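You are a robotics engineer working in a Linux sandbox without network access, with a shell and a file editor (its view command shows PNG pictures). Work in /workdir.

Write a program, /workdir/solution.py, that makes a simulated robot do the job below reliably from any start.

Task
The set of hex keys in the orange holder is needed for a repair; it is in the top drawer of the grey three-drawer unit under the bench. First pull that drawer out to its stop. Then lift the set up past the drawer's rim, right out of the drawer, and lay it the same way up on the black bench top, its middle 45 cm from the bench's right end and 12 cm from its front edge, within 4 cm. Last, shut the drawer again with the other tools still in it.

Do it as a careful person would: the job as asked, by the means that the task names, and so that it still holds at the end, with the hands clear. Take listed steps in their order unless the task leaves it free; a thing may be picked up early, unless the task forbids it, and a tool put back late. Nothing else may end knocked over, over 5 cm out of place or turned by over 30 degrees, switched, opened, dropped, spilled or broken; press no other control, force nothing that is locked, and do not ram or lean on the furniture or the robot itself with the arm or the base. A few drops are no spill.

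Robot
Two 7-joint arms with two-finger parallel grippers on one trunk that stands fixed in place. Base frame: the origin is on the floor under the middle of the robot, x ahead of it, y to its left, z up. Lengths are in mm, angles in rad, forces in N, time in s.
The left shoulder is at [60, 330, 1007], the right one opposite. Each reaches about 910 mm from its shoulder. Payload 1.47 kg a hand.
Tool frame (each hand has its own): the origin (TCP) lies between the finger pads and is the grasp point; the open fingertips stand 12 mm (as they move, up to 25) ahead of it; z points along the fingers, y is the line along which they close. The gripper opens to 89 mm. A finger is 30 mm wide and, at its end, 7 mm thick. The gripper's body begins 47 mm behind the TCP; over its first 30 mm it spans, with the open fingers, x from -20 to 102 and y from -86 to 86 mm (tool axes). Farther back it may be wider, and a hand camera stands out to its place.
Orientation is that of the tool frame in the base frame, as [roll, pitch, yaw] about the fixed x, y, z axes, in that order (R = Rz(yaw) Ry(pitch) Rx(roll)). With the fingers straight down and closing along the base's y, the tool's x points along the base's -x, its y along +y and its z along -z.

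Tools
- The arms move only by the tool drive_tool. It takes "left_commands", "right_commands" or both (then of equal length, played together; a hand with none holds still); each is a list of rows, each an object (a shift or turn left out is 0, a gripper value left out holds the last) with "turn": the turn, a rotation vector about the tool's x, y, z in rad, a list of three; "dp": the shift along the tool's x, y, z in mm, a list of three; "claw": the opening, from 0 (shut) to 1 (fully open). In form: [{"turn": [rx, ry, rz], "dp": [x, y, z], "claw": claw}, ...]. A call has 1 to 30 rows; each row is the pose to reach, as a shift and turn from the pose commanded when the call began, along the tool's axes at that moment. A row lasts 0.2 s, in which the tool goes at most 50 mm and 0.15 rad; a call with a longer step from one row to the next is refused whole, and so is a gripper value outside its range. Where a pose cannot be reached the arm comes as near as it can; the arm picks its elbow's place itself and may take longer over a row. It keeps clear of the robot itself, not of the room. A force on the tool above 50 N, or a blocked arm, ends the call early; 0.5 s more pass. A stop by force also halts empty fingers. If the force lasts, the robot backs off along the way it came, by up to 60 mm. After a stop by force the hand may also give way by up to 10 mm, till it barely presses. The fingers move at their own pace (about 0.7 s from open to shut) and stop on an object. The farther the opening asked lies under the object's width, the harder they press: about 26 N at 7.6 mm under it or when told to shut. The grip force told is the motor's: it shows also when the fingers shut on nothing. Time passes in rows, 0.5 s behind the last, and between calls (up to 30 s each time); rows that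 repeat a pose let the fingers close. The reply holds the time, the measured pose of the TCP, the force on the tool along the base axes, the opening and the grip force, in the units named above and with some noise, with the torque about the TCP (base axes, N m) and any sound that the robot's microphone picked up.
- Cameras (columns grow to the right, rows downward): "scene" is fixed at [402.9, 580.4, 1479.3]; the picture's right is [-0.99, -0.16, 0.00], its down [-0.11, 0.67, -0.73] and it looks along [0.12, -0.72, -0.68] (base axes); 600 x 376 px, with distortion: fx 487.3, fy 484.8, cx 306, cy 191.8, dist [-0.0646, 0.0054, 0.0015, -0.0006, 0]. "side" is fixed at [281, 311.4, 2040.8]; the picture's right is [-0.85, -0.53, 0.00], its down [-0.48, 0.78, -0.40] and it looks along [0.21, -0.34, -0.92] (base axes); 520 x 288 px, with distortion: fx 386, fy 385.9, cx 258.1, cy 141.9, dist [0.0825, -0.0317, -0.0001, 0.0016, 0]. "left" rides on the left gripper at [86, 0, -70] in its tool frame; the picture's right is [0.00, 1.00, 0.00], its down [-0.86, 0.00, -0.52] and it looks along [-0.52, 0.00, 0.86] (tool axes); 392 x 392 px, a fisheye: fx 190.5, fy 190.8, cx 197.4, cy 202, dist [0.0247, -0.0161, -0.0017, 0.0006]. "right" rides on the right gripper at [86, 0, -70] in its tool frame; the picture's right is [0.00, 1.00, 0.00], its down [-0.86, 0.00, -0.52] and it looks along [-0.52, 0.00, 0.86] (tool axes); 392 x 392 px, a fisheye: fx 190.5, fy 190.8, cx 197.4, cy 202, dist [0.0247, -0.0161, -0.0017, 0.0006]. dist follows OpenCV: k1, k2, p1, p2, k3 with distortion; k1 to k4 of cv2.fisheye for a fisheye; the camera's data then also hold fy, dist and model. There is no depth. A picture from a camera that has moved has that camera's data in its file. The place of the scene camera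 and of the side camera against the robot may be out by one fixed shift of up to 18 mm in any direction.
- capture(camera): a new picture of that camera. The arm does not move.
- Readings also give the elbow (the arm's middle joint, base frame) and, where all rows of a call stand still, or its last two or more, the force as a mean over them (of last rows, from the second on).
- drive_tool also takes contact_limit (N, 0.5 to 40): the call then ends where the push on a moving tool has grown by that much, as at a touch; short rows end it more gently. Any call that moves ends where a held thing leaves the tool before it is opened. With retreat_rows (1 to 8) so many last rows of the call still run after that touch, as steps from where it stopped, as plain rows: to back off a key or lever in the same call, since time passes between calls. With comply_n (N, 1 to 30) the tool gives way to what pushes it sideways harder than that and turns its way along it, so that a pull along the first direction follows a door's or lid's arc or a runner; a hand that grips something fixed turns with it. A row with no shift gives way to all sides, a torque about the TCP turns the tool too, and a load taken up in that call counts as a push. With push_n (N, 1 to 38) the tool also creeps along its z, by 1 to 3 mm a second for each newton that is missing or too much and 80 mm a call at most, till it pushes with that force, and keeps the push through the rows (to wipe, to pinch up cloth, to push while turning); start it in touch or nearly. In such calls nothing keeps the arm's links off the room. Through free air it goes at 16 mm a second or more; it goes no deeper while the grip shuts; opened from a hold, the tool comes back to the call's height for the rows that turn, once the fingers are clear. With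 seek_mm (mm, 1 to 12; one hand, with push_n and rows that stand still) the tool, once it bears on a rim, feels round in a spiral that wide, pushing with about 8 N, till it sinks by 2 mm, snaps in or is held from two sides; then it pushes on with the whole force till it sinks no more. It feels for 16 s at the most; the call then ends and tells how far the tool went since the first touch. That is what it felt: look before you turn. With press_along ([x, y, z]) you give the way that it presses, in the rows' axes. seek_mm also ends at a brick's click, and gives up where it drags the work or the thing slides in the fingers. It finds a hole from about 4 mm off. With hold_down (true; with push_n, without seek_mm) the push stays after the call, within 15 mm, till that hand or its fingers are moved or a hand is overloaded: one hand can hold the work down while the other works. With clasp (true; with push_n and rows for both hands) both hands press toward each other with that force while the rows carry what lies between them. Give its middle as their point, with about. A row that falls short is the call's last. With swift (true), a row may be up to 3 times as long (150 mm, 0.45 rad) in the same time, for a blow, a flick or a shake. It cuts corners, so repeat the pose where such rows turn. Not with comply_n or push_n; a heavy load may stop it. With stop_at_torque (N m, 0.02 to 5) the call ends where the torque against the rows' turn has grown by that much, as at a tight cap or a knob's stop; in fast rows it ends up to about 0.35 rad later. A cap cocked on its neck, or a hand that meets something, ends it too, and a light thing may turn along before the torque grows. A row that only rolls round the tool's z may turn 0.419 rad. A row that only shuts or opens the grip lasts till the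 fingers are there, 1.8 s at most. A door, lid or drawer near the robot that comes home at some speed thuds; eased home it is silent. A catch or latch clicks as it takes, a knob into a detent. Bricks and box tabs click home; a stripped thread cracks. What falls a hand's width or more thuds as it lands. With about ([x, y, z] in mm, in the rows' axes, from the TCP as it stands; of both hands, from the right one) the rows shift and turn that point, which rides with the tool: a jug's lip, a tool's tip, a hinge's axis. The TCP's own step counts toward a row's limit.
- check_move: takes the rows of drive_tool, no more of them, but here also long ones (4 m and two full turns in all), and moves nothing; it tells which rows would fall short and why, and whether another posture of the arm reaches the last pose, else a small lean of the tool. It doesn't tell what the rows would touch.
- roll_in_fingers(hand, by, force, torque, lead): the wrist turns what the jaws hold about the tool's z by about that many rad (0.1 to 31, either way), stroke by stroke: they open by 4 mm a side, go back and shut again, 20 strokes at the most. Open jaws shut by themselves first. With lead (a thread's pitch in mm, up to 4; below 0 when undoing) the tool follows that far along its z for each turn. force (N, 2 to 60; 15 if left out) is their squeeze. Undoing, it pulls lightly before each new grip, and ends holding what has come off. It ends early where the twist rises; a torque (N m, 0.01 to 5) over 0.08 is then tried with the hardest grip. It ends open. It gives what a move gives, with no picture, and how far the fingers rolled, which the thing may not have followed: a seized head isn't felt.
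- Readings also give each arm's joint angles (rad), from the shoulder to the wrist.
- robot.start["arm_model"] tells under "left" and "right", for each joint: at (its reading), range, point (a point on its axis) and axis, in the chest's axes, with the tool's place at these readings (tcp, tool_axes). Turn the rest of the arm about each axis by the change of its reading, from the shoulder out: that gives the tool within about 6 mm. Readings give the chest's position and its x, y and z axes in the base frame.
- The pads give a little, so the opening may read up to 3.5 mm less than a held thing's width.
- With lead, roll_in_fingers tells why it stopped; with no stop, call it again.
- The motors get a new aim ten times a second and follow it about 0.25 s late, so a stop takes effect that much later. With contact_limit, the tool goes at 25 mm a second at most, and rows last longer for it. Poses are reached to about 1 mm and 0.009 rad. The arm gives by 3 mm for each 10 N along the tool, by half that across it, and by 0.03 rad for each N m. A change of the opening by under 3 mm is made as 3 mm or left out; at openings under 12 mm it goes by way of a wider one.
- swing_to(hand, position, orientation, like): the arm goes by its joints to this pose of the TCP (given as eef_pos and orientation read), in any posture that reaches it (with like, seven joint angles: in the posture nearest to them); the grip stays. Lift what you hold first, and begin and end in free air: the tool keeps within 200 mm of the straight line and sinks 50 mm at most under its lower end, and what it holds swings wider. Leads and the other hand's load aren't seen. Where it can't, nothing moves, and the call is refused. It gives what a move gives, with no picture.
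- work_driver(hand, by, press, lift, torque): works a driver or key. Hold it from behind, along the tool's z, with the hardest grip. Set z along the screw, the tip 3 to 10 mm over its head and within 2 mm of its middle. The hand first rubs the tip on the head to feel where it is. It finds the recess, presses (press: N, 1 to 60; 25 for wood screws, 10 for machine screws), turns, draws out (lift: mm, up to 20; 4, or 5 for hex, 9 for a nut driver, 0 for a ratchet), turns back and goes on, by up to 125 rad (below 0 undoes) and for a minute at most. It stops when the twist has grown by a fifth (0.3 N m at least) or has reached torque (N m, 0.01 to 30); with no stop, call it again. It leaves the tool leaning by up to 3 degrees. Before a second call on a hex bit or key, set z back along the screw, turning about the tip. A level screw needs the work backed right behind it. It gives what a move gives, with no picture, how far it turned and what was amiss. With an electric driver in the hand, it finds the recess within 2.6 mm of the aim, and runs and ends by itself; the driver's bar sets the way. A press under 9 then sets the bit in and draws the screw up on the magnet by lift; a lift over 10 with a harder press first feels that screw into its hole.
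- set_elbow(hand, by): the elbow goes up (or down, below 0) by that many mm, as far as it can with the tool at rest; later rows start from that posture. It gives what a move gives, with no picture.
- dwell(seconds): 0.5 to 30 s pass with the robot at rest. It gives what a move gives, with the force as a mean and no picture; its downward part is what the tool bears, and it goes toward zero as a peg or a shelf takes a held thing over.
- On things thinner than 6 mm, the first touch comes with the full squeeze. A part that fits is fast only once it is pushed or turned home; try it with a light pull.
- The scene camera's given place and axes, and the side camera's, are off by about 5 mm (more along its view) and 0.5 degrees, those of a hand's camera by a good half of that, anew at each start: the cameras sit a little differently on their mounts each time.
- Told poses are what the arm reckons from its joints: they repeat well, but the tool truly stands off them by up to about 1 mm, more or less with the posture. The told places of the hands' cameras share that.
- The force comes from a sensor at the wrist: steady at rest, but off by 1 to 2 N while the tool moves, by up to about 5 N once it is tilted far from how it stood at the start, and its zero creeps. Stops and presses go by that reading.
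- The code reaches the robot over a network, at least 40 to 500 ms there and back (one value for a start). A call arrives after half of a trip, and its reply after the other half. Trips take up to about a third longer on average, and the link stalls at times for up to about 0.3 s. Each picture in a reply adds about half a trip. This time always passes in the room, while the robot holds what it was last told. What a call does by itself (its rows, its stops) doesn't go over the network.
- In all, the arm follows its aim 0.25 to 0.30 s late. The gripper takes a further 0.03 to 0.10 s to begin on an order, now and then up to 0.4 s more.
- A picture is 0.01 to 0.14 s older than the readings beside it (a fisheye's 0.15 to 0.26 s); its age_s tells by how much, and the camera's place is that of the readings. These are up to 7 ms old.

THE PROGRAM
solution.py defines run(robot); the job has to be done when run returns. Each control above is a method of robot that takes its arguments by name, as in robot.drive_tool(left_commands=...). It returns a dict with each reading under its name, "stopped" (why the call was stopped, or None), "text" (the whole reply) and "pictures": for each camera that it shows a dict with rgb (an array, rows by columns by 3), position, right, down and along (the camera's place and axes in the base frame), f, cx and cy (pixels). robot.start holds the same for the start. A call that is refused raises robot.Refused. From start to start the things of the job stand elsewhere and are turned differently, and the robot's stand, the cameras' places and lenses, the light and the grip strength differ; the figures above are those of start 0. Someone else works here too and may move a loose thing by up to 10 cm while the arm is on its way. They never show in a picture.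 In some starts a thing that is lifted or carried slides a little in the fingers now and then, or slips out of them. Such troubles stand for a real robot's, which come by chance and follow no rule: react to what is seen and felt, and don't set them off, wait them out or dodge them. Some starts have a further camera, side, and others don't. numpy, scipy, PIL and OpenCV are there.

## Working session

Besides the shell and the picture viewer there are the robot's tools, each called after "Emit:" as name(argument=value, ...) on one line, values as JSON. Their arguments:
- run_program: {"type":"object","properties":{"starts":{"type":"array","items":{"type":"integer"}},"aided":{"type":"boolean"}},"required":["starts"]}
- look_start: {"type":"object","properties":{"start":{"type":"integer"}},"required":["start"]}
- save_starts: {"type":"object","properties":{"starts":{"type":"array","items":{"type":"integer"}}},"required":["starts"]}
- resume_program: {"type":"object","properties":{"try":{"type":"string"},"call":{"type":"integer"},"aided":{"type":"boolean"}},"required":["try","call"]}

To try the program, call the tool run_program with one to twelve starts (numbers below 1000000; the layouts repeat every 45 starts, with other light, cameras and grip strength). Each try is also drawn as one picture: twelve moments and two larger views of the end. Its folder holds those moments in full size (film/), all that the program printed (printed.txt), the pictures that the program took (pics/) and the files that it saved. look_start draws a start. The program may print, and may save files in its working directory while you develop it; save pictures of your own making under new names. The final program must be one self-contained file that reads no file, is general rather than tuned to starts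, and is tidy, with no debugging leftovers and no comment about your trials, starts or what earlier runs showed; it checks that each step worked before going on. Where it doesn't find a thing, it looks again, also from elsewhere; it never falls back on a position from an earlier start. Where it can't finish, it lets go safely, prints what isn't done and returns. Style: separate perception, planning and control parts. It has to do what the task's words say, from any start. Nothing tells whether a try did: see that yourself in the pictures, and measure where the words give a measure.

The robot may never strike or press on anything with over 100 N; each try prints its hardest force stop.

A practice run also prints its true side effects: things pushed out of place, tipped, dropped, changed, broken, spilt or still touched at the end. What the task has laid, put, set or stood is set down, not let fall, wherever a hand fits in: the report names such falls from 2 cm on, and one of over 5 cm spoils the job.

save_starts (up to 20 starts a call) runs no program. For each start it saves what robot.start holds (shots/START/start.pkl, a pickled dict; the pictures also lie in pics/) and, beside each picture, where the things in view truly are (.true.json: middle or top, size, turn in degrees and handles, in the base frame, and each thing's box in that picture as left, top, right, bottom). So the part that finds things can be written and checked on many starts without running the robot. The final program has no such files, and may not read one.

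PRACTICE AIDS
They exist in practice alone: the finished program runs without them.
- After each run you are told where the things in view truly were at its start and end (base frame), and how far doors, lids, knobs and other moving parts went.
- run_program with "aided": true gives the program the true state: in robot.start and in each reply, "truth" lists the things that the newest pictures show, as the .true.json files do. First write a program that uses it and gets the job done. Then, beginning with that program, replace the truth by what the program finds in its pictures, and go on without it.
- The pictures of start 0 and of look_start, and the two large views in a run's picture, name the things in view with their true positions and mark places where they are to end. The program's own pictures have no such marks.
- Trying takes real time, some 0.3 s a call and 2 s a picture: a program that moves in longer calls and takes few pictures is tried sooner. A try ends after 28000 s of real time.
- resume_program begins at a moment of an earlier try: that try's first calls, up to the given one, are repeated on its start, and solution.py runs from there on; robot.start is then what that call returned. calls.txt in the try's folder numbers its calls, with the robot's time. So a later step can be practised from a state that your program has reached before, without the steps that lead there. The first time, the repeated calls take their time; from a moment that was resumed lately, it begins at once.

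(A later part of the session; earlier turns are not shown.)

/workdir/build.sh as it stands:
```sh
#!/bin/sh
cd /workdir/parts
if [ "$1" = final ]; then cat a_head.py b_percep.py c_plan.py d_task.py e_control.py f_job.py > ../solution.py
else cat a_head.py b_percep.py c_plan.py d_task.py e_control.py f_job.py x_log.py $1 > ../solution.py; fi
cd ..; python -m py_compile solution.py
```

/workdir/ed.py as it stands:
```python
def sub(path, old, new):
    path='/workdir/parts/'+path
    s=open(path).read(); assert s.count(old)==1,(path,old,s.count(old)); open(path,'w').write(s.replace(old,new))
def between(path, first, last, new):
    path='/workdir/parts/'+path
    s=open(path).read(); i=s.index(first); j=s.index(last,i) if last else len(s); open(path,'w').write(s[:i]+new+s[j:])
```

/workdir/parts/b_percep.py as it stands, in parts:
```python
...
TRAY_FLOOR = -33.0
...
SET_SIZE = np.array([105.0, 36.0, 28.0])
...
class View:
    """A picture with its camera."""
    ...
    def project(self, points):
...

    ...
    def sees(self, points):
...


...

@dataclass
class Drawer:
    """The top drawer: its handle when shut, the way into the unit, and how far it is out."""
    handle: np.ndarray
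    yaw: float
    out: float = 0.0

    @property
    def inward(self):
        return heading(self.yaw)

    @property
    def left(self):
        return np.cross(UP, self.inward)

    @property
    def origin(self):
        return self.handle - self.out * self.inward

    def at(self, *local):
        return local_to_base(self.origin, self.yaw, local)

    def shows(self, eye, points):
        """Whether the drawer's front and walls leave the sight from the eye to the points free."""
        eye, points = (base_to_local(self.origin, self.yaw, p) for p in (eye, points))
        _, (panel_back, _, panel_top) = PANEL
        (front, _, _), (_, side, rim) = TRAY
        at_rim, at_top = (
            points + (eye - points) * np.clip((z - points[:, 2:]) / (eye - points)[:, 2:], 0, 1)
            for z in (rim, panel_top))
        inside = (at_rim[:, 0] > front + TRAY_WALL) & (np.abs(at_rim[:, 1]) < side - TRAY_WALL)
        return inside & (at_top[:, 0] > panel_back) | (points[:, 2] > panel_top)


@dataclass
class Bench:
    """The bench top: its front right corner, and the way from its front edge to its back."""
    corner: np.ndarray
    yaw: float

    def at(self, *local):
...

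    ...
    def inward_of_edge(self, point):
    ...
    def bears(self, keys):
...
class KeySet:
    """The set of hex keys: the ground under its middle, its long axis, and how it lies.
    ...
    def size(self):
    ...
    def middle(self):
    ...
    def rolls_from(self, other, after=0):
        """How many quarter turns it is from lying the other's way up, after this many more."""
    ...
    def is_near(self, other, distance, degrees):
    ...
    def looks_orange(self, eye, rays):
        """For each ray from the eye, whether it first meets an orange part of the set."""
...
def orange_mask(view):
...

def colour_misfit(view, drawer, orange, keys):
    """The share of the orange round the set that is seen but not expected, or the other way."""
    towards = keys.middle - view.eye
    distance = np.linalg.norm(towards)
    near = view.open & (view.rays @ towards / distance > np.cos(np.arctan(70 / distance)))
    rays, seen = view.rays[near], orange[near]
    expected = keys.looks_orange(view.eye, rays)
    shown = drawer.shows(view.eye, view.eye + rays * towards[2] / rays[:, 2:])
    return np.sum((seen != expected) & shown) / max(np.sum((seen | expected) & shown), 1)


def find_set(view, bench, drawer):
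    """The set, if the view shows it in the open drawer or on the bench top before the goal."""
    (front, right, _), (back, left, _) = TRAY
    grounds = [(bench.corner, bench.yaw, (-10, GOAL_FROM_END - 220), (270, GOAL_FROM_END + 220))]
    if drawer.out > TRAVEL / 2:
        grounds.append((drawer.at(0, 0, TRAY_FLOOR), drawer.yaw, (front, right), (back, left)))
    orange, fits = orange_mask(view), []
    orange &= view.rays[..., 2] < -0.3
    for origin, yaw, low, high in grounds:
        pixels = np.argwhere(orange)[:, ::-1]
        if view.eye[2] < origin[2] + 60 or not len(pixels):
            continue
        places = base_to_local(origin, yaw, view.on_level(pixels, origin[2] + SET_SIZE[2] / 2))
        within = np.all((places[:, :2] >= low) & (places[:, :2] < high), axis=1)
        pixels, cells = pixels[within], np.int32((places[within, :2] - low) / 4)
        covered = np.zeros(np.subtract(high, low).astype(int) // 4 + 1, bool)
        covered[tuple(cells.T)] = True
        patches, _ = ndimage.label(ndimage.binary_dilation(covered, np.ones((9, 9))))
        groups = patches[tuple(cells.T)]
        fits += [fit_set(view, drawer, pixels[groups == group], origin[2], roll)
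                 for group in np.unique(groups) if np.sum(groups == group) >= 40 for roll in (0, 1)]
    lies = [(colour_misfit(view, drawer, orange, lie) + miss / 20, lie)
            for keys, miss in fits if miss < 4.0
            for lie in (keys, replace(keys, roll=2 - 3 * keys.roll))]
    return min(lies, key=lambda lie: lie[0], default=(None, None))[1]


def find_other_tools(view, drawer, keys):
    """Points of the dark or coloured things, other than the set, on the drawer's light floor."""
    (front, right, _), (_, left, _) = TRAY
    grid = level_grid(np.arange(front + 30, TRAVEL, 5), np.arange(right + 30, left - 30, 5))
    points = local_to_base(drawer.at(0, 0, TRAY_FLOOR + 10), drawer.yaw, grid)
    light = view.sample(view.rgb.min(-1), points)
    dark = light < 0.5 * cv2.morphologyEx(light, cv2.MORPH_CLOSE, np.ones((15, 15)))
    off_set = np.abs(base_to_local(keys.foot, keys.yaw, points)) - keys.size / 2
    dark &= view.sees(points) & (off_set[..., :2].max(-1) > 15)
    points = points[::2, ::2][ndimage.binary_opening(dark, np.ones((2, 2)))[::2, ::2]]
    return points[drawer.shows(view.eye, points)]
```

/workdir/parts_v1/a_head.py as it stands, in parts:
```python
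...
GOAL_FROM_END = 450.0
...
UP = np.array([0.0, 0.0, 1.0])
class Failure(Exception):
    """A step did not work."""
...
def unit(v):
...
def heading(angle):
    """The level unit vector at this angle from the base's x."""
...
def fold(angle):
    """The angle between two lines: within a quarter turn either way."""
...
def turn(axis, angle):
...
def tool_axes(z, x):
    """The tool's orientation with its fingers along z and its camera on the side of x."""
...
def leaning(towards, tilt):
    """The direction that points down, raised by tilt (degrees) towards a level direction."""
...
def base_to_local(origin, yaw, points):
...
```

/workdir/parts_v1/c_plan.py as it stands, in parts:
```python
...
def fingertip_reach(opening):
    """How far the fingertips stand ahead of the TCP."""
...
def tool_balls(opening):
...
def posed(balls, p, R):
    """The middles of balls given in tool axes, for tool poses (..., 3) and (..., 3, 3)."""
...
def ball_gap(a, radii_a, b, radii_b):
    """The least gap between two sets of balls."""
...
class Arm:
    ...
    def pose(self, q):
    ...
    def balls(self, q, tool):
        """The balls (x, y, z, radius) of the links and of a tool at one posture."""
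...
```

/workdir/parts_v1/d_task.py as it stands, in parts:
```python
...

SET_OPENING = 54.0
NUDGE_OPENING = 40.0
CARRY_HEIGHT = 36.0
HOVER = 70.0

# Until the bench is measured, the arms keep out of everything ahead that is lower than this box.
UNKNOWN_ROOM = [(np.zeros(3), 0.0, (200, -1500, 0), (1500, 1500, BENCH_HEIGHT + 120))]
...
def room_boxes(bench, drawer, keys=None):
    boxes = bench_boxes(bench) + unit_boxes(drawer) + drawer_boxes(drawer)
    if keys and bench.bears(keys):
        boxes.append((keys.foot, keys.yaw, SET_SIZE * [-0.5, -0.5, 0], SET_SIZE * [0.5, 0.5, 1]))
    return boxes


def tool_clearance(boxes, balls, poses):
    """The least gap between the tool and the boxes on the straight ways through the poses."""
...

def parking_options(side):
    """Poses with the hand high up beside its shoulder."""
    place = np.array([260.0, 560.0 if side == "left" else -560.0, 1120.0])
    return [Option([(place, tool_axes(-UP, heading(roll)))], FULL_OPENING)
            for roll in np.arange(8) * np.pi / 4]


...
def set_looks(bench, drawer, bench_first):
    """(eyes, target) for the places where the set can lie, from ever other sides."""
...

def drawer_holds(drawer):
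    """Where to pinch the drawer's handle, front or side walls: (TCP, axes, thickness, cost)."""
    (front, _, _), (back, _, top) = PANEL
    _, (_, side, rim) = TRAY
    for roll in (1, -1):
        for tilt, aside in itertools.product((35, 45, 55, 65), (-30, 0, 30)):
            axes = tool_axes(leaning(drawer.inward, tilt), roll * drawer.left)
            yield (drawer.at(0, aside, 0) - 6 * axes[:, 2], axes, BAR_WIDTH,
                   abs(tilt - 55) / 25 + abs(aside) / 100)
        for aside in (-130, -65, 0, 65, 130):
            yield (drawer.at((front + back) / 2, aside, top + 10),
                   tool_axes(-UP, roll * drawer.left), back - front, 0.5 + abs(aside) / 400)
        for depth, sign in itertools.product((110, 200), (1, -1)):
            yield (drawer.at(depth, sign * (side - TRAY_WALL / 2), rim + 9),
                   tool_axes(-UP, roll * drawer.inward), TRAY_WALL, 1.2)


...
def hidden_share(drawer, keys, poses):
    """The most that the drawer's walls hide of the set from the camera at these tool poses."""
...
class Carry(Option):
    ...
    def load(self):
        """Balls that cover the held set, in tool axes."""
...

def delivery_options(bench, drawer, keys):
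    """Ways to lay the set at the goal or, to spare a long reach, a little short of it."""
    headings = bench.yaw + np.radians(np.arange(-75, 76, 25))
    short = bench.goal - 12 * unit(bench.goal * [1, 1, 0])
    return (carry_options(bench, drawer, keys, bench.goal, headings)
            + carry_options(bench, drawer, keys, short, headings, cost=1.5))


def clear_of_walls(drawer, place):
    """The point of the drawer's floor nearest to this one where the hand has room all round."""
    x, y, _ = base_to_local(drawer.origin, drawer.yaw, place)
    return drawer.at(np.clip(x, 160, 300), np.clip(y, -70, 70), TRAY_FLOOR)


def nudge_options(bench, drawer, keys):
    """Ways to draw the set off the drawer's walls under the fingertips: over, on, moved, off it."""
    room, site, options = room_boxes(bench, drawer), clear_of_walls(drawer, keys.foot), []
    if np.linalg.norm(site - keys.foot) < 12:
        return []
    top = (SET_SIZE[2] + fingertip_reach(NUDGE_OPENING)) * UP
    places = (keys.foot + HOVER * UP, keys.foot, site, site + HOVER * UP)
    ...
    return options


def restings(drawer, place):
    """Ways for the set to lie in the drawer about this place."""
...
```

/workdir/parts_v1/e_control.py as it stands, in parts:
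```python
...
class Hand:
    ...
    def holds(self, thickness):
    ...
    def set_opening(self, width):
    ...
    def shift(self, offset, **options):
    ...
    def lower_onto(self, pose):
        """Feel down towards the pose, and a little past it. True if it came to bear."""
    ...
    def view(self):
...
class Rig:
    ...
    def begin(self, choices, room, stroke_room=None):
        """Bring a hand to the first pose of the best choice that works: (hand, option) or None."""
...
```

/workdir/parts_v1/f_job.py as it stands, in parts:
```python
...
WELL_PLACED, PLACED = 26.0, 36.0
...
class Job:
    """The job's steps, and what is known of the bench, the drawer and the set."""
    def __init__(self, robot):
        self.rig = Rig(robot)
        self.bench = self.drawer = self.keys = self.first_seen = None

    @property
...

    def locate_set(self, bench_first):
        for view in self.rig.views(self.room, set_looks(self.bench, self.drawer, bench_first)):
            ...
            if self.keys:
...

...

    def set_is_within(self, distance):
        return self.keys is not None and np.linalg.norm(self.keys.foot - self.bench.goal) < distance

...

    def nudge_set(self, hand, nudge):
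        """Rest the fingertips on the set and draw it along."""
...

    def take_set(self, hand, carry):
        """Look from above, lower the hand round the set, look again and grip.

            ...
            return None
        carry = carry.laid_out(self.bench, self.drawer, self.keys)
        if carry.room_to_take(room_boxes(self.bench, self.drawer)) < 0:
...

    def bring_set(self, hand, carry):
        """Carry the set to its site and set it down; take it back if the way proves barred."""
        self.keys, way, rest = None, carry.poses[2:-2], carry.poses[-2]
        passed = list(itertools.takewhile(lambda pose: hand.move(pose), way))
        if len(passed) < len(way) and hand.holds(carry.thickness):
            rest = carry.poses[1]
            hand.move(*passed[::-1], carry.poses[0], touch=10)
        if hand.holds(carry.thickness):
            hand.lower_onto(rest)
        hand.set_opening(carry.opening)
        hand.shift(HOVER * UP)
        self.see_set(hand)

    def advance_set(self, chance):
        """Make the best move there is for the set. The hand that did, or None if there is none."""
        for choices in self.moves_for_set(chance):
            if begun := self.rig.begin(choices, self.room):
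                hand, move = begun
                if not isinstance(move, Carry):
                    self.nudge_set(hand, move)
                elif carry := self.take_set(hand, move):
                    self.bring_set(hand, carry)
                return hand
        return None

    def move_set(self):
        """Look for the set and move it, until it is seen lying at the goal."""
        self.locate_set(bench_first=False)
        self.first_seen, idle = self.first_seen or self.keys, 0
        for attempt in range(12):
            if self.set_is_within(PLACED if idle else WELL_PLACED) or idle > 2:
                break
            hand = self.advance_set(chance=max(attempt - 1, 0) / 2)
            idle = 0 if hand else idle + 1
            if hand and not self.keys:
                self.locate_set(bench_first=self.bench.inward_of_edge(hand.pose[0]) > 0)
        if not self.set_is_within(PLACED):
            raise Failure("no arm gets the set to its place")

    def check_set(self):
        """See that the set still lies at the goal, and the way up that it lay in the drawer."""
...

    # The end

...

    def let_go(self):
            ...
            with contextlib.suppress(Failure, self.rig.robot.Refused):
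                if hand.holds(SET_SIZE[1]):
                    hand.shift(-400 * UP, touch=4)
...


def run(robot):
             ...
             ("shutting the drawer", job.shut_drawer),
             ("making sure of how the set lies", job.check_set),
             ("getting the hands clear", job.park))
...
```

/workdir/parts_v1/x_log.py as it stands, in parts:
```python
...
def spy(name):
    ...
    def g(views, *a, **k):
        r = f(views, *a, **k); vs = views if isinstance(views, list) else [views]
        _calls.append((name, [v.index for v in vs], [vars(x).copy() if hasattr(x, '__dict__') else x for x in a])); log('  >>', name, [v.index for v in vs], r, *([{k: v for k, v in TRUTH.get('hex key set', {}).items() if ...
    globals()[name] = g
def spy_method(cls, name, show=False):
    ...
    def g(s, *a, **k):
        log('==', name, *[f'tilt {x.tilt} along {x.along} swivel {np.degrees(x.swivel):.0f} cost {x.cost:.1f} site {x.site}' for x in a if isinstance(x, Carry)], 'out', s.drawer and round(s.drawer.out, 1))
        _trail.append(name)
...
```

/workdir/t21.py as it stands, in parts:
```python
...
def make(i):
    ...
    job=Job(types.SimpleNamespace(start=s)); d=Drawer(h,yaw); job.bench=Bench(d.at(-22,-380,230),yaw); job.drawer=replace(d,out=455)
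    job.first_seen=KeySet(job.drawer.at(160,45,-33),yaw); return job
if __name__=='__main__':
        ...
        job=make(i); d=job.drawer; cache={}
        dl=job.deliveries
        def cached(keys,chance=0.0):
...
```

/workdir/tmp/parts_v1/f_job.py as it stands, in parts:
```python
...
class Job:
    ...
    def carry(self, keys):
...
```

```bash
cd /workdir && python - <<'E'
from ed import *
P='b_percep.py'
between(P,'def colour_misfit','def find_set','''def colour_misfit(view, drawer, orange, keys, radius=65.0):
    """The area (square mm) round the set that is orange and should not be, or the other way."""
    towards = keys.middle - view.eye
    near = view.rays @ towards > (towards @ towards) / np.hypot(radius, np.linalg.norm(towards))
    rays = view.rays[near]
    wrong = view.open[near] & drawer.shows(view.eye, view.eye + rays * towards[2] / rays[:, 2:])
    for slack in 2.0 * np.vstack([view.axes[:2], -view.axes[:2]]):
        wrong &= orange[near] != keys.looks_orange(view.eye + slack, rays)
    return np.pi * radius ** 2 * wrong.mean()


''')
between(P,'    lies = [(colour_misfit','def find_other_tools','''    lies = [(miss + colour_misfit(view, drawer, orange, lie) / 100, lie)
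            for keys, miss in fits if miss < 4.0
            for lie in (keys, replace(keys, roll=2 - 3 * keys.roll))]
    misfit, keys = min(lies, key=lambda lie: lie[0], default=(np.inf, None))
    return keys if misfit < 8.0 else None


''')
E
cat > t24.py <<'E'
import sys,pickle,glob,time
for f in ('a_head','b_percep'): exec(open(f'parts/{f}.py').read())
_cm=colour_misfit; rec=[]
def colour_misfit(view,drawer,orange,keys):
    r=_cm(view,drawer,orange,keys); rec.append((keys,r,ms[tuple(keys.foot)])); return r
_fs=fit_set; ms={}
def fit_set(*a):
    r=_fs(*a); ms[tuple(r[0].foot)]=r[1]; return r
runs=[f.split('/')[1] for p in (sys.argv[1:] or ['01[0-9]*']) for f in sorted(glob.glob(f'runs/{p}/views.pkl'))]
bad=0;n=0;margins=[];rights=[];false=[]
for run in runs:
    views,calls=pickle.load(open(f'runs/{run}/views.pkl','rb'))
    for name,idx,args in calls:
        if name!='find_set': continue
        d=views[idx[0]]; v=View(d['picture'],d['balls']); t=d['truth'].get('hex key set')
        b,dr=Bench(**args[0]),Drawer(**{k:x for k,x in args[1].items() if k in('handle','yaw','out')})
        rec.clear(); ms.clear(); k=find_set(v,b,dr)
        if not t: continue
        want=round(t['tilt']/90); n+=1
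        on=[(r.roll,m,c) for r,c,m in rec if np.linalg.norm(r.middle-t['centre'])<25]
        false+=[round(float(m+c/100),1) for r,c,m in rec if np.linalg.norm(r.middle-t['centre'])>=25]
        if k is None: print(run,idx,'None tilt',t['tilt'],[round(float(m),1) for m in ms.values()],[(r,round(float(m+c/100),1)) for r,m,c in on]); continue
        other=[m+c/100 for r,m,c in on if abs(r)!=want]; right=[m+c/100 for r,m,c in on if abs(r)==want]
        mg=min(other,default=19)-min(right,default=19); margins.append(mg); rights.append(min(right,default=19))
        if abs(k.roll)!=want or mg<2.5 or rights[-1]>5: print(run,idx,'tilt',t['tilt'],'got',k.roll,' '.join(f'{r}:{m:.1f}+{c/100:.1f}' for r,m,c in on),'dist %.0f'%np.linalg.norm(v.eye-k.foot))
        bad+=abs(k.roll)!=want
print(n,'bad',bad,'margins',np.percentile(margins,[0,5,25,50]).round(1),'right',np.percentile(rights,[50,95,100]).round(1),'false',sorted(false)[:8])
E
python t24.py | tail -30
```

```text
010_start17 [12] tilt 0 got 0 0:1.6+5.9 2:1.6+18.2 1:2.1+30.5 -1:2.1+30.2 dist 253
010_start19 [12] tilt 0 got 0 0:1.2+4.9 2:1.2+17.1 1:2.2+32.1 -1:2.2+32.1 dist 253
010_start6 [9] None tilt 0 [7.6, 7.5] []
010_start6 [10] None tilt 0 [] []
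012_start14 [7] tilt 0 got 0 0:1.3+6.0 2:1.3+18.3 1:3.6+26.6 -1:3.6+23.6 dist 212
012_start14 [9] tilt 0 got 0 0:1.4+5.7 2:1.4+18.4 1:3.7+26.6 -1:3.7+23.4 dist 212
012_start14 [11] tilt 0 got 0 0:1.3+6.1 2:1.3+19.0 1:3.5+26.8 -1:3.5+23.8 dist 212
012_start14 [20] tilt 0 got 0 0:1.2+4.7 2:1.2+16.6 1:2.0+28.6 -1:2.0+28.3 dist 254
013_start20 [12] tilt 0 got 0 0:1.3+4.6 2:1.3+16.9 1:2.2+31.9 -1:2.2+31.9 dist 254
013_start22 [6] tilt 0 got 0 0:2.2+4.0 2:2.2+17.2 1:2.6+25.3 -1:2.6+25.4 dist 319
013_start22 [12] tilt 0 got 0 0:1.6+5.5 2:1.6+18.0 1:2.1+30.3 -1:2.1+29.9 dist 255
013_start24 [12] tilt 0 got 0 0:1.2+5.8 2:1.2+16.0 1:2.0+24.0 -1:2.0+26.1 dist 285
013_start25 [12] tilt 0 got 0 0:1.7+4.3 2:1.7+16.7 1:1.9+28.1 -1:1.9+27.9 dist 253
013_start26 [8] tilt 0 got 0 0:3.8+1.5 2:3.8+17.7 1:1.4+30.8 -1:1.4+30.8 dist 143
013_start26 [12] tilt 0 got 0 0:1.4+3.7 2:1.4+16.2 1:1.6+27.3 -1:1.6+26.7 dist 254
013_start28 [9] tilt 0 got 0 0:1.8+3.7 2:1.8+19.2 1:2.5+38.8 -1:2.5+38.8 dist 217
013_start28 [12] None tilt 0 [2.3, 2.4] [(0, 9.7), (2, 22.8), (1, 35.3), (-1, 34.4)]
013_start31 [12] None tilt 0 [1.5, 2.4] [(0, 8.3), (2, 20.5), (1, 35.0), (-1, 35.0)]
013_start51 [9] None tilt 0 [7.3, 6.8] []
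013_start51 [13] None tilt 0 [7.1, 6.8] []
013_start51 [20] tilt 0 got 0 0:1.9+6.1 2:1.9+18.3 1:2.3+32.8 -1:2.3+32.8 dist 255
016_start1 [22] tilt 0 got 0 0:1.0+4.3 2:1.0+16.6 1:2.1+29.9 -1:2.1+29.5 dist 253
016_start15 [23] tilt 0 got 0 0:1.7+5.0 2:1.7+17.2 1:2.0+28.7 -1:2.0+27.7 dist 255
016_start23 [10] tilt 0 got 0 0:2.0+3.1 2:2.0+16.1 1:1.9+24.8 -1:1.9+25.0 dist 320
016_start23 [12] tilt 0 got 0 0:0.9+5.7 2:0.9+14.4 1:3.9+26.2 -1:3.9+26.2 dist 132
016_start8 [12] tilt 0 got 0 0:0.6+6.3 2:0.6+15.0 1:3.7+24.4 -1:3.7+24.4 dist 132
016_start8 [22] tilt 0 got 0 0:1.2+4.0 2:1.2+15.8 1:1.8+28.2 -1:1.8+28.2 dist 253
018_start79 [9] None tilt 0 [15.1, 15.5] []
018_start79 [10] tilt 0 got 0 0:2.4+3.8 2:2.4+13.5 1:2.6+19.6 -1:2.6+19.5 dist 320
210 bad 0 margins [ 6.2 10.8 12.7 13.9] right [3.  6.6 8. ] false [17.8, 17.8, 18.8, 18.8]
```

```bash
cd /workdir && sed -i 's/misfit < 8.0 else/misfit < 14.0 else/' parts/b_percep.py && cat > t25.py <<'E'
import sys,pickle,glob
for f in ('a_head','b_percep'): exec(open(f'parts/{f}.py').read())
from PIL import Image
tiles=[]
for run,i in (('013_start28',12),('013_start31',12),('016_start8',12),('012_start14',7),('018_start79',10),('019_start34',3)):
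    views,calls=pickle.load(open(f'runs/{run}/views.pkl','rb'))
    args=[c[2] for c in calls if c[0]=='find_set' and c[1][0]==i][0]
    d=views[i]; v=View(d['picture'],d['balls']); b,dr=Bench(**args[0]),Drawer(**{k:x for k,x in args[1].items() if k in('handle','yaw','out')})
    k=find_set(v,b,dr); m=orange_mask(v); e=k.looks_orange(v.eye,v.rays.reshape(-1,3)).reshape(m.shape)
    c=v.project(k.middle); r=int(75*190/np.linalg.norm(v.eye-k.middle))
    pad=lambda a: cv2.resize(np.pad(a,((r,r),(r,r),(0,0)))[int(c[1]):int(c[1])+2*r,int(c[0]):int(c[0])+2*r],(280,280),interpolation=cv2.INTER_NEAREST)
    tiles.append(np.vstack([pad(np.uint8(v.rgb)),pad(np.uint8(np.dstack([m*255,e*255,v.open*80])))]))
Image.fromarray(np.hstack(tiles)).save('tmp/v.png')
E
python t25.py
```

```text
(no output)
```

View /workdir/tmp/v.png

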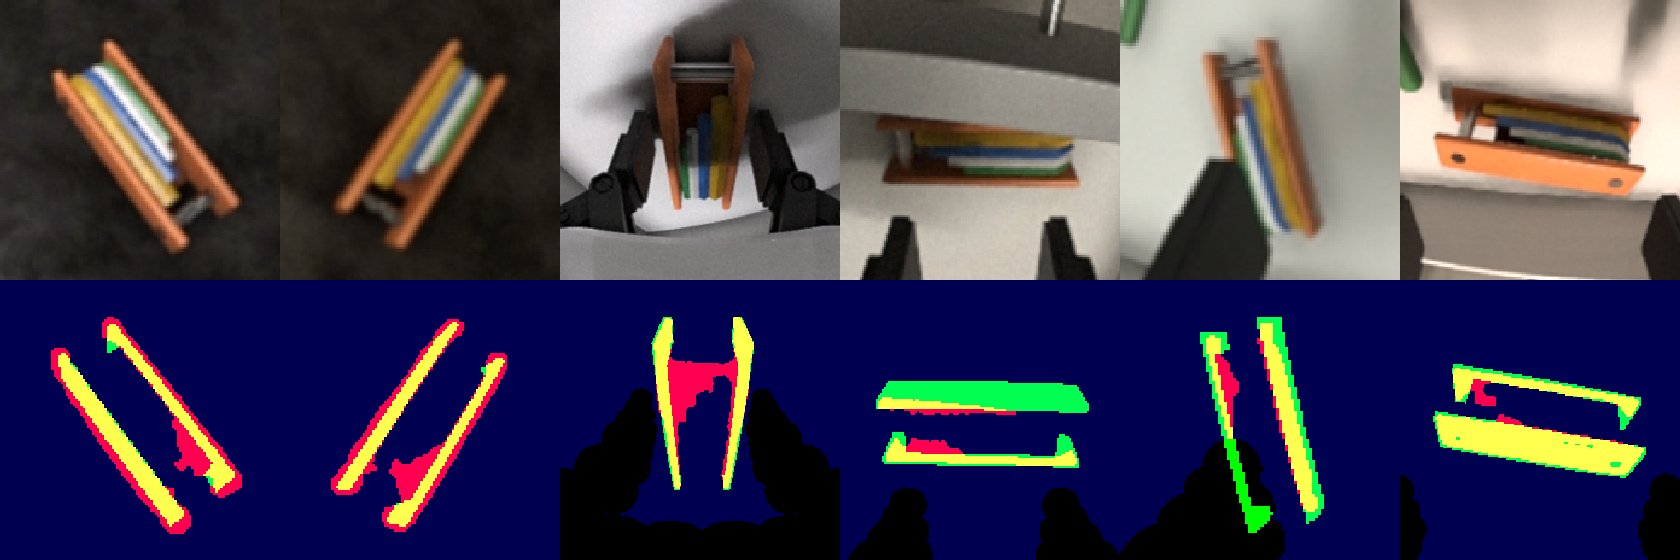

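```bash
cd /workdir && sed -i 's/for slack in 2.0 \* np/for slack in 3.0 * np/' parts/b_percep.py && python t24.py | tail -1; cat > t26.py <<'E'
import sys,pickle,glob
for f in ('a_head','b_percep'): exec(open(f'parts/{f}.py').read())
from PIL import Image
tiles=[]
for f in sorted(glob.glob('runs/01[0-9]*/views.pkl'))[::2]:
    views,calls=pickle.load(open(f,'rb'))
    c=[c for c in calls if c[0]=='find_set']
    if not c: continue
    d=views[c[0][1][0]]; args=c[0][2]
    v=View(d['picture'],d['balls']); b,dr=Bench(**args[0]),Drawer(**{k:x for k,x in args[1].items() if k in('handle','yaw','out')})
    k=find_set(v,b,dr)
    if not k: continue
    P=find_other_tools(v,dr,k); im=np.uint8(v.rgb).copy()
    for p in v.project(P): cv2.circle(im,tuple(np.int32(p)),1,(255,0,255),-1)
    tiles.append(im[40:340,46:346])
tiles=tiles[:18]
while len(tiles)%6: tiles.append(tiles[0]*0)
Image.fromarray(np.vstack([np.hstack(tiles[i:i+6]) for i in range(0,len(tiles),6)])).save('tmp/v.png')
E
python t26.py
```

```text
210 bad 0 margins [ 4.7 10.8 12.6 13.7] right [2.2 5.2 7.3] false [15.7, 15.7, 16.7, 16.7]
```

View /workdir/tmp/v.png

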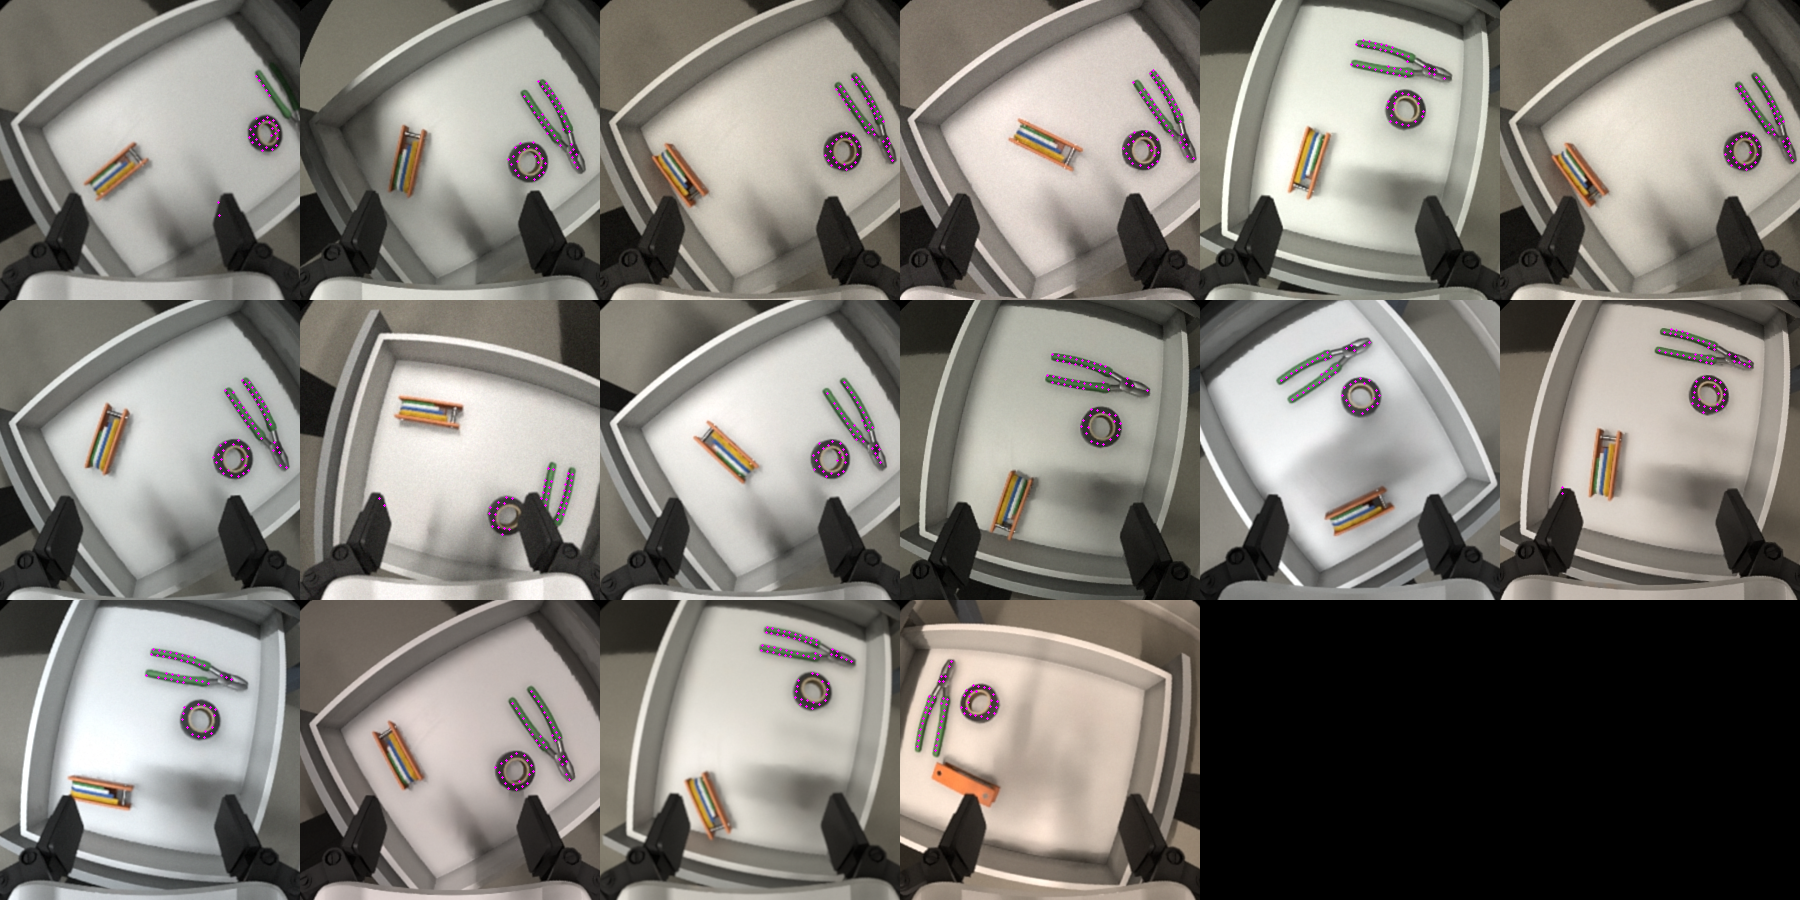

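```bash
cd /workdir && python - <<'E'
from ed import *
P='b_percep.py'
sub(P,'misfit < 14.0','misfit < 12.0')
sub(P,"    dark &= view.sees(points) & (off_set[..., :2].max(-1) > 15)\n","    dark &= ndimage.minimum_filter(view.sees(points), 5) & (off_set[..., :2].max(-1) > 15)\n")
sub(P,'''    """The top drawer: its handle when shut, the way into the unit, and how far it is out."""
    handle: np.ndarray
    yaw: float
    out: float = 0.0
''','''    """The top drawer: its handle when shut, the way into the unit, and how far it is out.

    tools: points of the other tools in it, as they lie while it is open.
    """
    handle: np.ndarray
    yaw: float
    out: float = 0.0
    tools: tuple = ()
''')
sub(P,"    return points[drawer.shows(view.eye, points)]\n","    return tuple(points[drawer.shows(view.eye, points)])\n")

P='d_task.py'
sub(P,'''SET_OPENING = 54.0
NUDGE_OPENING = 40.0
CARRY_HEIGHT = 36.0
HOVER = 70.0
''','''NUDGE_OPENING = 40.0
CARRY_HEIGHT = 36.0
HOVER = 70.0
TIPPING_ANGLE = np.radians(50.0)
''')
sub(P,"SET_SIZE * [-0.5, -0.5, 0], SET_SIZE * [0.5, 0.5, 1]))","keys.size * [-0.5, -0.5, 0], keys.size * [0.5, 0.5, 1]))")
sub(P,'''        boxes.append((keys.foot, keys.yaw, keys.size * [-0.5, -0.5, 0], keys.size * [0.5, 0.5, 1]))''','''        boxes.append((keys.middle, keys.yaw, -keys.size / 2, keys.size / 2))''')
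sub(P,'''def parking_options(side):''','''def crowding(drawer, balls, pose):
    """A cost for how near the balls, at this tool pose, come to the other tools in the drawer."""
    if not drawer.tools:
        return 0.0
    radii = np.full(len(drawer.tools), 9.0)
    return max(6 - ball_gap(posed(balls, *pose), balls[:, 3], np.array(drawer.tools), radii), 0) / 3


def parking_options(side):''')
sub(P,'''def drawer_holds(drawer):''','''def side_look(drawer, keys):
    """(eyes, target) for either long side of the set."""
    eyes = [keys.middle - distance * leaning(heading(keys.yaw + np.radians(aside)), 40)
            for distance in (170, 220) for aside in (90, -90, 65, -65, 115, -115)]
    return [eye for eye in eyes if drawer.shows(eye, keys.corners).mean() > 0.7], keys.middle


def drawer_holds(drawer):''')
between(P,'@dataclass\nclass Carry','def delivery_options','''@dataclass
class Carry(Option):
    """A way to move the set to a site.

    The tool points down, tilted (degrees) towards the heading lean, which is along the set, and
    grips that far along from its middle. On the way it turns about the vertical by swivel. With a
    tip of 1 or -1 it stands the set on its right or left edge, to settle on its next face.
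    """
    tilt: float = 0.0
    along: float = 0.0
    lean: float = 0.0
    swivel: float = 0.0
    tip: int = 0
    site: np.ndarray = None

    @property
    def last_opening(self):
        return self.thickness + 7 if self.tip else self.opening

    def grasp(self, foot, lean, tip=0):
        """The tool's pose with its fingers beside a set that stands there, or is tipped there."""
        forward = heading(lean)
        axes = tool_axes(leaning(forward, self.tilt), leaning(forward, self.tilt + 90))
        sine, cosine = np.sin(np.radians(self.tilt)), np.cos(np.radians(self.tilt))
        height = (17 if self.tip else 6) + fingertip_reach(self.thickness) * cosine + 15 * sine
        place = (self.along - 13 * sine) * forward + height * UP
        edge = tip * self.thickness / 2 * np.cross(forward, UP)
        tipping = turn(forward, tip * TIPPING_ANGLE)
        return foot + edge + tipping @ (place - edge), tipping @ axes

    def laid_out(self, bench, keys):
        """With key poses: over the set, at it, three on the way, over the site, at it, two off."""
        foot, site, end = keys.foot, self.site, self.lean + self.swivel
        if site[2] - foot[2] > 100:
            way = [foot + 130 * UP, bench.at(-235, GOAL_FROM_END - 20, -30),
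                   bench.at(-110, GOAL_FROM_END, CARRY_HEIGHT)]
        else:
            way = [foot + share * (site - foot) + 50 * UP for share in (0, 0.6, 1)]
        lean = self.lean + fold(keys.yaw - self.lean)
        poses = [self.grasp(place, lean + share * (end - lean))
                 for place, share in zip([foot + HOVER * UP, foot, *way], (0, 0, 0, 0.3, 0.8))]
        aside = 30 * self.tip * np.cross(heading(end), UP)
        poses += [self.grasp(site + offset, end, self.tip)
                  for offset in (CARRY_HEIGHT * UP, 0, aside, aside + HOVER * UP)]
        return replace(self, poses=poses)

    def load(self):
        """Balls that cover the held set, in tool axes."""
        place, axes = self.grasp(np.zeros(3), 0.0)
        middles = np.outer(np.linspace(-0.4, 0.4, 5), [SET_SIZE[0], 0, 0]) + SET_SIZE[2] / 2 * UP
        return np.c_[(middles - place) @ axes, np.full(5, SET_SIZE[1] / 2 + 2)]

    def room_to_take(self, room):
        return min(tool_clearance(room, tool_balls(self.opening), self.poses[:2]),
                   tool_clearance(room, tool_balls(self.thickness), self.poses[1:3]))

    def can_bring(self, room, loaded, emptied):
        return (tool_clearance(room, emptied, self.poses[6:]) > 2
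                and tool_clearance(room, loaded, self.poses[2:6]) > 8)


def grips(bench, drawer, keys, tips):
    """The ways to take the set, as carries without a way. tips: about the set's own long axis."""
    room, width = room_boxes(bench, drawer), keys.size[1]
    for tip, way, tilt, along in itertools.product(tips, (1, -1), (0, 20, 35, 45, 55),
                                                   (0, -22, 22)):
        grip = Carry([], width + 18, 0.0, width, tilt, along, keys.yaw + np.arccos(way),
                     tip=way * tip, site=keys.foot).laid_out(bench, keys)
        gap, hidden = grip.room_to_take(room), hidden_share(drawer, keys, grip.poses[:2])
        if gap >= 2 and hidden <= 0.3 and not (tip and tilt > 35):
            yield replace(grip, cost=tilt / 50 + abs(along) / 20 + max(6 - gap, 0) / 4 + 4 * hidden
                          + crowding(drawer, tool_balls(grip.opening), grip.poses[1]))


def carry_options(bench, drawer, keys, sites, tips=(0,)):
    """Ways to take the set and lay it at one of the sites: (place, the tool's heading, cost)."""
    room, options = room_boxes(bench, drawer), []
    for grip in grips(bench, drawer, keys, tips):
        loaded = np.vstack([tool_balls(grip.thickness), grip.load()])
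        emptied = tool_balls(grip.last_opening)
        for (site, goal, cost), turns in itertools.product(sites, (-1, 0)):
            swivel = (goal - grip.lean) % (2 * np.pi) + turns * 2 * np.pi
            if abs(swivel) >= 4.0:
                continue
            option = replace(grip, site=site, swivel=swivel).laid_out(bench, keys)
            if option.can_bring(room, loaded, emptied):
                option.cost += cost + abs(swivel) / 4
                option.cost += sum(crowding(drawer, loaded, pose) for pose in option.poses[6:8])
                options.append(option)
    return options


''')
between(P,'def delivery_options','def clear_of_walls','''def delivery_options(bench, drawer, keys):
    """Ways to lay the set at the goal or, to spare a long reach, a little short of it."""
    short = bench.goal - 12 * unit(bench.goal * [1, 1, 0])
    sites = [(place, bench.yaw + angle, cost) for place, cost in ((bench.goal, 0.0), (short, 1.5))
             for angle in np.radians(np.arange(-75, 76, 25))]
    return carry_options(bench, drawer, keys, sites)


def righting_options(bench, drawer, keys, model):
    """Ways to roll a tumbled set a quarter turn towards lying the same way up as the model."""
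    tips = [tip for tip in (1, -1) if keys.rolls_from(model, tip) < keys.rolls_from(model)]
    places = [drawer.at(x, y, TRAY_FLOOR) for x in (160, 250) for y in (-50, 50)]
    sites = [(place, drawer.yaw + angle, 0.0) for angle in np.radians(np.arange(0, 360, 30))
             for place in ([bench.goal] if bench.bears(keys) else places)]
    options = carry_options(bench, drawer, keys, sites, tips)
    return sorted(options, key=lambda option: option.cost)[:300]


''')
sub(P,"top = (SET_SIZE[2] + fingertip_reach","top = (keys.size[2] + fingertip_reach")
between(P,'def restings',None,'''def restings(drawer, place, roll):
    """Ways for the set to lie in the drawer about this place."""
    foot = clear_of_walls(drawer, place)
    return [KeySet(foot, drawer.yaw + angle, roll) for angle in np.radians(np.arange(0, 180, 30))]


''')

P='f_job.py'
sub(P,'''        self.bench = self.drawer = self.keys = self.first_seen = None
''','''        self.bench = self.drawer = self.keys = None
        self.as_found, self.handled = None, False
''')
between(P,'    def locate_set','    def set_is_within','''    def note_set(self, view):
        self.keys = find_set(view, self.bench, self.drawer)
        if self.keys and not self.handled:
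            self.as_found = self.keys
        if self.keys and not self.drawer.tools and not self.bench.bears(self.keys):
            self.drawer.tools = find_other_tools(view, self.drawer, self.keys)

    def locate_set(self, bench_first, first_looks=()):
        looks = [*first_looks, *set_looks(self.bench, self.drawer, bench_first)]
        for view in self.rig.views(self.room, looks):
            self.note_set(view)
            if self.keys:
                return
        raise Failure("the set is to be seen neither in the drawer nor on the bench")

    def see_set(self, hand):
        """Note where this hand's camera sees the set now. True if that is where it was."""
        before = self.keys
        self.note_set(hand.view())
        return before is not None and before.is_near(self.keys, 14, 12)

''')
between(P,'    def set_is_within','    def nudge_set','''    def set_is_placed(self, within):
        return (not self.keys.rolls_from(self.as_found)
                and np.linalg.norm(self.keys.foot - self.bench.goal) < within)

    def onward(self, keys, chance=0.0):
        """Ways to deliver a set that lies like this or, if it has tumbled, to right it."""
        if keys.rolls_from(self.as_found):
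            options = righting_options(self.bench, self.drawer, keys, self.as_found)
        else:
            options = delivery_options(self.bench, self.drawer, keys)
        return self.rig.choices(options, self.room, chance=chance)

    def regrips(self, chance):
        """Ways to lay the set down where it was found, turned so that an arm can take it on."""
        sites = []
        for rest in restings(self.drawer, self.as_found.foot, self.keys.roll):
            if not rest.is_near(self.keys, 15, 15) and (onward := self.onward(rest)):
                sites += [(rest.foot, rest.yaw + k * np.pi, 2 * onward[0][1].cost) for k in (0, 1)]
        options = carry_options(self.bench, self.drawer, self.keys, sites)
        return self.rig.choices(options, self.room, chance=chance)

    def moves_for_set(self, chance):
        """Lists of choices, by preference: onward, to a better lie, off the drawer's wall."""
        yield self.onward(self.keys, chance)
        if not self.bench.bears(self.keys):
            yield self.regrips(chance)
            nudges = nudge_options(self.bench, self.drawer, self.keys)
            yield self.rig.choices(nudges, self.room, chance=chance)

''')
sub(P,"carry.laid_out(self.bench, self.drawer, self.keys)","carry.laid_out(self.bench, self.keys)")
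between(P,'    def bring_set','    # The end','''    def bring_set(self, hand, carry):
        """Carry the set to its site and set it down; take it back if the way proves barred."""
        self.keys, self.handled = None, True
        over, taken, *way, rest, aside, _ = carry.poses
        passed = list(itertools.takewhile(lambda pose: hand.move(pose), way))
        if len(passed) < len(way) and hand.holds(carry.thickness):
            rest = aside = taken
            hand.move(*passed[::-1], over, touch=10)
        if hand.holds(carry.thickness):
            hand.lower_onto(rest)
        hand.set_opening(carry.last_opening)
        if carry.tip:
            hand.shift(aside[0] - rest[0], speed=15, touch=6)
        hand.shift(HOVER * UP)
        hand.set_opening(carry.opening)
        self.see_set(hand)

    def advance_set(self, chance):
        """Make the best move there is for the set. The hand that did, or None if there is none."""
        if self.keys.rolls_from(self.as_found):
            self.locate_set(self.bench.bears(self.keys), [side_look(self.drawer, self.keys)])
        for choices in self.moves_for_set(chance):
            if begun := self.rig.begin(choices, self.room):
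                hand, move = begun
                if not isinstance(move, Carry):
                    self.nudge_set(hand, move)
                elif carry := self.take_set(hand, move):
                    self.bring_set(hand, carry)
                return hand
        return None

    def move_set(self):
        """Look for the set and move it, until it is seen lying at the goal as it was found."""
        self.locate_set(bench_first=False)
        idle = 0
        for attempt in range(16):
            if self.set_is_placed(PLACED if idle else WELL_PLACED) or idle > 2:
                break
            hand = self.advance_set(chance=max(attempt - 1, 0) / 2)
            idle = 0 if hand else idle + 1
            if hand and not self.keys:
                self.locate_set(bench_first=self.bench.inward_of_edge(hand.pose[0]) > 0)
        if not self.set_is_placed(PLACED):
            raise Failure("no arm gets the set to its place")

''')
sub(P,'("making sure of how the set lies", job.check_set)','("making sure of how the set lies", job.move_set)')
sub(P,"if hand.holds(SET_SIZE[1]):","if any(hand.holds(width) for width in SET_SIZE[1:]):")
P='x_log.py'
sub(P,"along {x.along} swivel","along {x.along} tip {x.tip} swivel")
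sub(P,"[vars(x).copy() if","[{k: y for k, y in vars(x).items() if k != 'tools'} if")
E
cat > parts/x_resume34.py <<'E'

def _run(robot):
    job = Job(robot)
    job.bench = Bench(np.array([722.5, -397.7, 798.]), 0.0); job.drawer = Drawer(np.array([743., -19, 570.]), 0.0, 455)
    job.rig.hands[1].parked = True
    job.as_found = KeySet(np.array([414., 39, 537]), 0.6); job.handled = True
    job.move_set()
E
./build.sh x_resume34.py; awk 'length>100' parts/[a-f]_*.py; sed -i 's/job.first_seen/job.as_found/g; s/job.deliveries/job.onward/g' t21.py; cat > t27.py <<'E'
exec(open('t21.py').read().split("if __name__")[0])
job=make(int(sys.argv[1])); d=job.drawer
d.tools=tuple(d.at(x,y,-23) for x,y in [(300+25*np.cos(a),-65+25*np.sin(a)) for a in np.arange(0,6.3,.4)]+[(372+s*18,y) for s in(1,-1) for y in range(-130,35,10)])
for roll in (0,1,-1,2):
  for a in (0,45,90,135):
    k=KeySet(d.at(300,80,-33),d.yaw+np.radians(a),roll); job.keys=k; t=time.time()
    ch=job.onward(k); 
    if ch:
        h,s=ch[0]; o=s.option; print(roll,a,len(ch),h.side,'cost %.1f/%.1f'%(s.cost,o.cost),'tilt',o.tilt,'along',o.along,'tip',o.tip,'swivel %.0f'%np.degrees(o.swivel),base_to_local(d.origin,d.yaw,o.site).round(),'z',base_to_local(0,d.yaw,o.poses[6][1][:,2]).round(2),'%.1fs'%(time.time()-t),flush=True)
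    else: print(roll,a,'none','%.1fs'%(time.time()-t),flush=True)
E
python t27.py 0
```

```text
0 0 96 left cost 2.5/0.8 tilt 35 along 0 tip 0 swivel -25 [553.  70. 230.] z [ 0.52 -0.24 -0.82] 2.3s
0 45 134 right cost 2.0/0.9 tilt 45 along 0 tip 0 swivel 5 [553.  70. 230.] z [ 0.45  0.54 -0.71] 2.4s
0 90 170 right cost 1.9/1.1 tilt 45 along 0 tip 0 swivel -40 [553.  70. 230.] z [ 0.45  0.54 -0.71] 2.9s
0 135 none 1.7s
1 0 248 left cost 1.7/0.1 tilt 0 along 0 tip -1 swivel -30 [160. -50. -33.] z [-0.38 -0.66 -0.64] 3.5s
1 45 181 left cost 2.1/0.3 tilt 0 along 0 tip -1 swivel -75 [160. -50. -33.] z [-0.38 -0.66 -0.64] 3.7s
1 90 198 right cost 2.2/0.3 tilt 0 along 0 tip 1 swivel 60 [250.  50. -33.] z [ 0.38  0.66 -0.64] 3.6s
1 135 229 right cost 1.8/0.1 tilt 0 along 0 tip 1 swivel 15 [250.  50. -33.] z [ 0.38  0.66 -0.64] 4.0s
-1 0 250 left cost 1.6/0.7 tilt 0 along 0 tip -1 swivel 150 [160. -50. -33.] z [-0.38 -0.66 -0.64] 3.9s
-1 45 378 right cost 1.5/0.1 tilt 0 along 0 tip 1 swivel -15 [160.  50. -33.] z [-0.38  0.66 -0.64] 4.3s
-1 90 424 left cost 1.3/0.5 tilt 20 along 0 tip -1 swivel 30 [160. -50. -33.] z [-0.45 -0.66 -0.6 ] 4.0s
-1 135 331 left cost 1.4/0.1 tilt 0 along 0 tip -1 swivel 15 [160. -50. -33.] z [-0.38 -0.66 -0.64] 3.8s
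2 0 350 left cost 1.5/0.7 tilt 0 along 0 tip -1 swivel 150 [160. -50. -33.] z [-0.38 -0.66 -0.64] 5.8s
2 45 386 right cost 1.3/0.1 tilt 0 along 0 tip 1 swivel -15 [160.  50. -33.] z [-0.38  0.66 -0.64] 6.2s
2 90 399 left cost 1.3/0.3 tilt 0 along 0 tip -1 swivel 60 [160. -50. -33.] z [-0.38 -0.66 -0.64] 6.1s
2 135 355 left cost 1.2/0.1 tilt 0 along 0 tip -1 swivel 15 [160. -50. -33.] z [-0.38 -0.66 -0.64] 6.0s
```

```bash
cd /workdir && ls runs | tail -3 && ./build.sh x_resume34.py && grep -c "def righting_options\|def find_other_tools\|def colour_misfit" solution.py && tail -8 solution.py
```

```text
018_start34
018_start79
019_start34
3
        pickle.dump((_views, _calls), open('views.pkl', 'wb')); print(' '.join(''.join(w[0] for w in n.split('_')) for n in _trail))

def _run(robot):
    job = Job(robot)
    job.bench = Bench(np.array([722.5, -397.7, 798.]), 0.0); job.drawer = Drawer(np.array([743., -19, 570.]), 0.0, 455)
    job.rig.hands[1].parked = True
    job.as_found = KeySet(np.array([414., 39, 537]), 0.6); job.handled = True
    job.move_set()
```

Emit:
resume_program(try="017_start34", call=74, aided=true)

```text
start 34: the program ran to its end; ended at 208 s after 53 calls; force stops 0; side effects: none; picture: runs/020_start34/film.png
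truly, at the start (base frame, mm): top drawer unit drawer middle [981.0, -20.0, 554.0], slid to 0.0 (shut 0.0, open 455.0); right bench end top [870.0, -150.0, 800.0], turned -90.0 degrees
truly, at the end (base frame, mm): top drawer unit drawer middle [526.0, -20.0, 554.0], slid to 454.9 (shut 0.0, open 455.0); hex key set middle [840.0, 54.0, 814.0], turned -25.0 degrees; right bench end top [870.0, -150.0, 800.0], turned -90.0 degrees; rechargeable battery middle [1016.0, 0.0, 811.0], turned -90.0 degrees; charge button middle [1040.0, 100.0, 825.0], slid to -0.0 (shut 0.0, open 2.0); rechargeable battery middle [1038.0, 0.0, 811.0], turned -90.0 degrees; grey battery tray middle [1050.0, 0.0, 807.0], turned 0.0 degrees; alkaline battery middle [1060.0, 0.0, 811.0], turned -90.0 degrees; right charger contact middle [1068.0, 106.0, 834.0], slid to -0.0 (shut 0.0, open 3.0); left charger contact middle [1068.0, 134.0, 834.0], slid to -0.0 (shut 0.0, open 3.0); battery charger middle [1070.0, 120.0, 819.0], turned -90.0 degrees; alkaline battery middle [1082.0, 0.0, 811.0], turned -90.0 degrees; ink pad middle [1070.0, -115.0, 808.0], turned -90.0 degrees; repair ticket middle [820.0, -230.0, 800.0], turned -85.0 degrees; cooling fan rotor middle [1060.0, 260.0, 810.0], turned to -0.0 degrees (shut 0.0, open 360.0); small cooling fan middle [1060.0, 260.0, 809.0], turned -90.0 degrees
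truly, parts that move: top drawer unit drawer slides from 0 (shut) to 455 (open) mm: 0 at the start, 0 to 454.9 on the way, 454.9 at the end; middle drawer unit drawer slides from 0 (shut) to 455 (open) mm: 0 at the start, 0 to 0 on the way, 0 at the end; charge button slides from 0 (shut) to 2 (open) mm: -0 at the start, -0 to -0 on the way, -0 at the end; cooling fan rotor turns from 0 (shut) to 360 (open) degrees: -0 at the start, -0 to -0 on the way, -0 at the end; battery test button slides from 0 (shut) to 2 (open) mm: -0 at the start, -0 to -0 on the way, -0 at the end; right charger contact slides from 0 (shut) to 3 (open) mm: -0 at the start, -0 to -0 on the way, -0 at the end; left charger contact slides from 0 (shut) to 3 (open) mm: -0 at the start, -0 to -0 on the way, -0 at the end
ls ls ts bs ts bs
```

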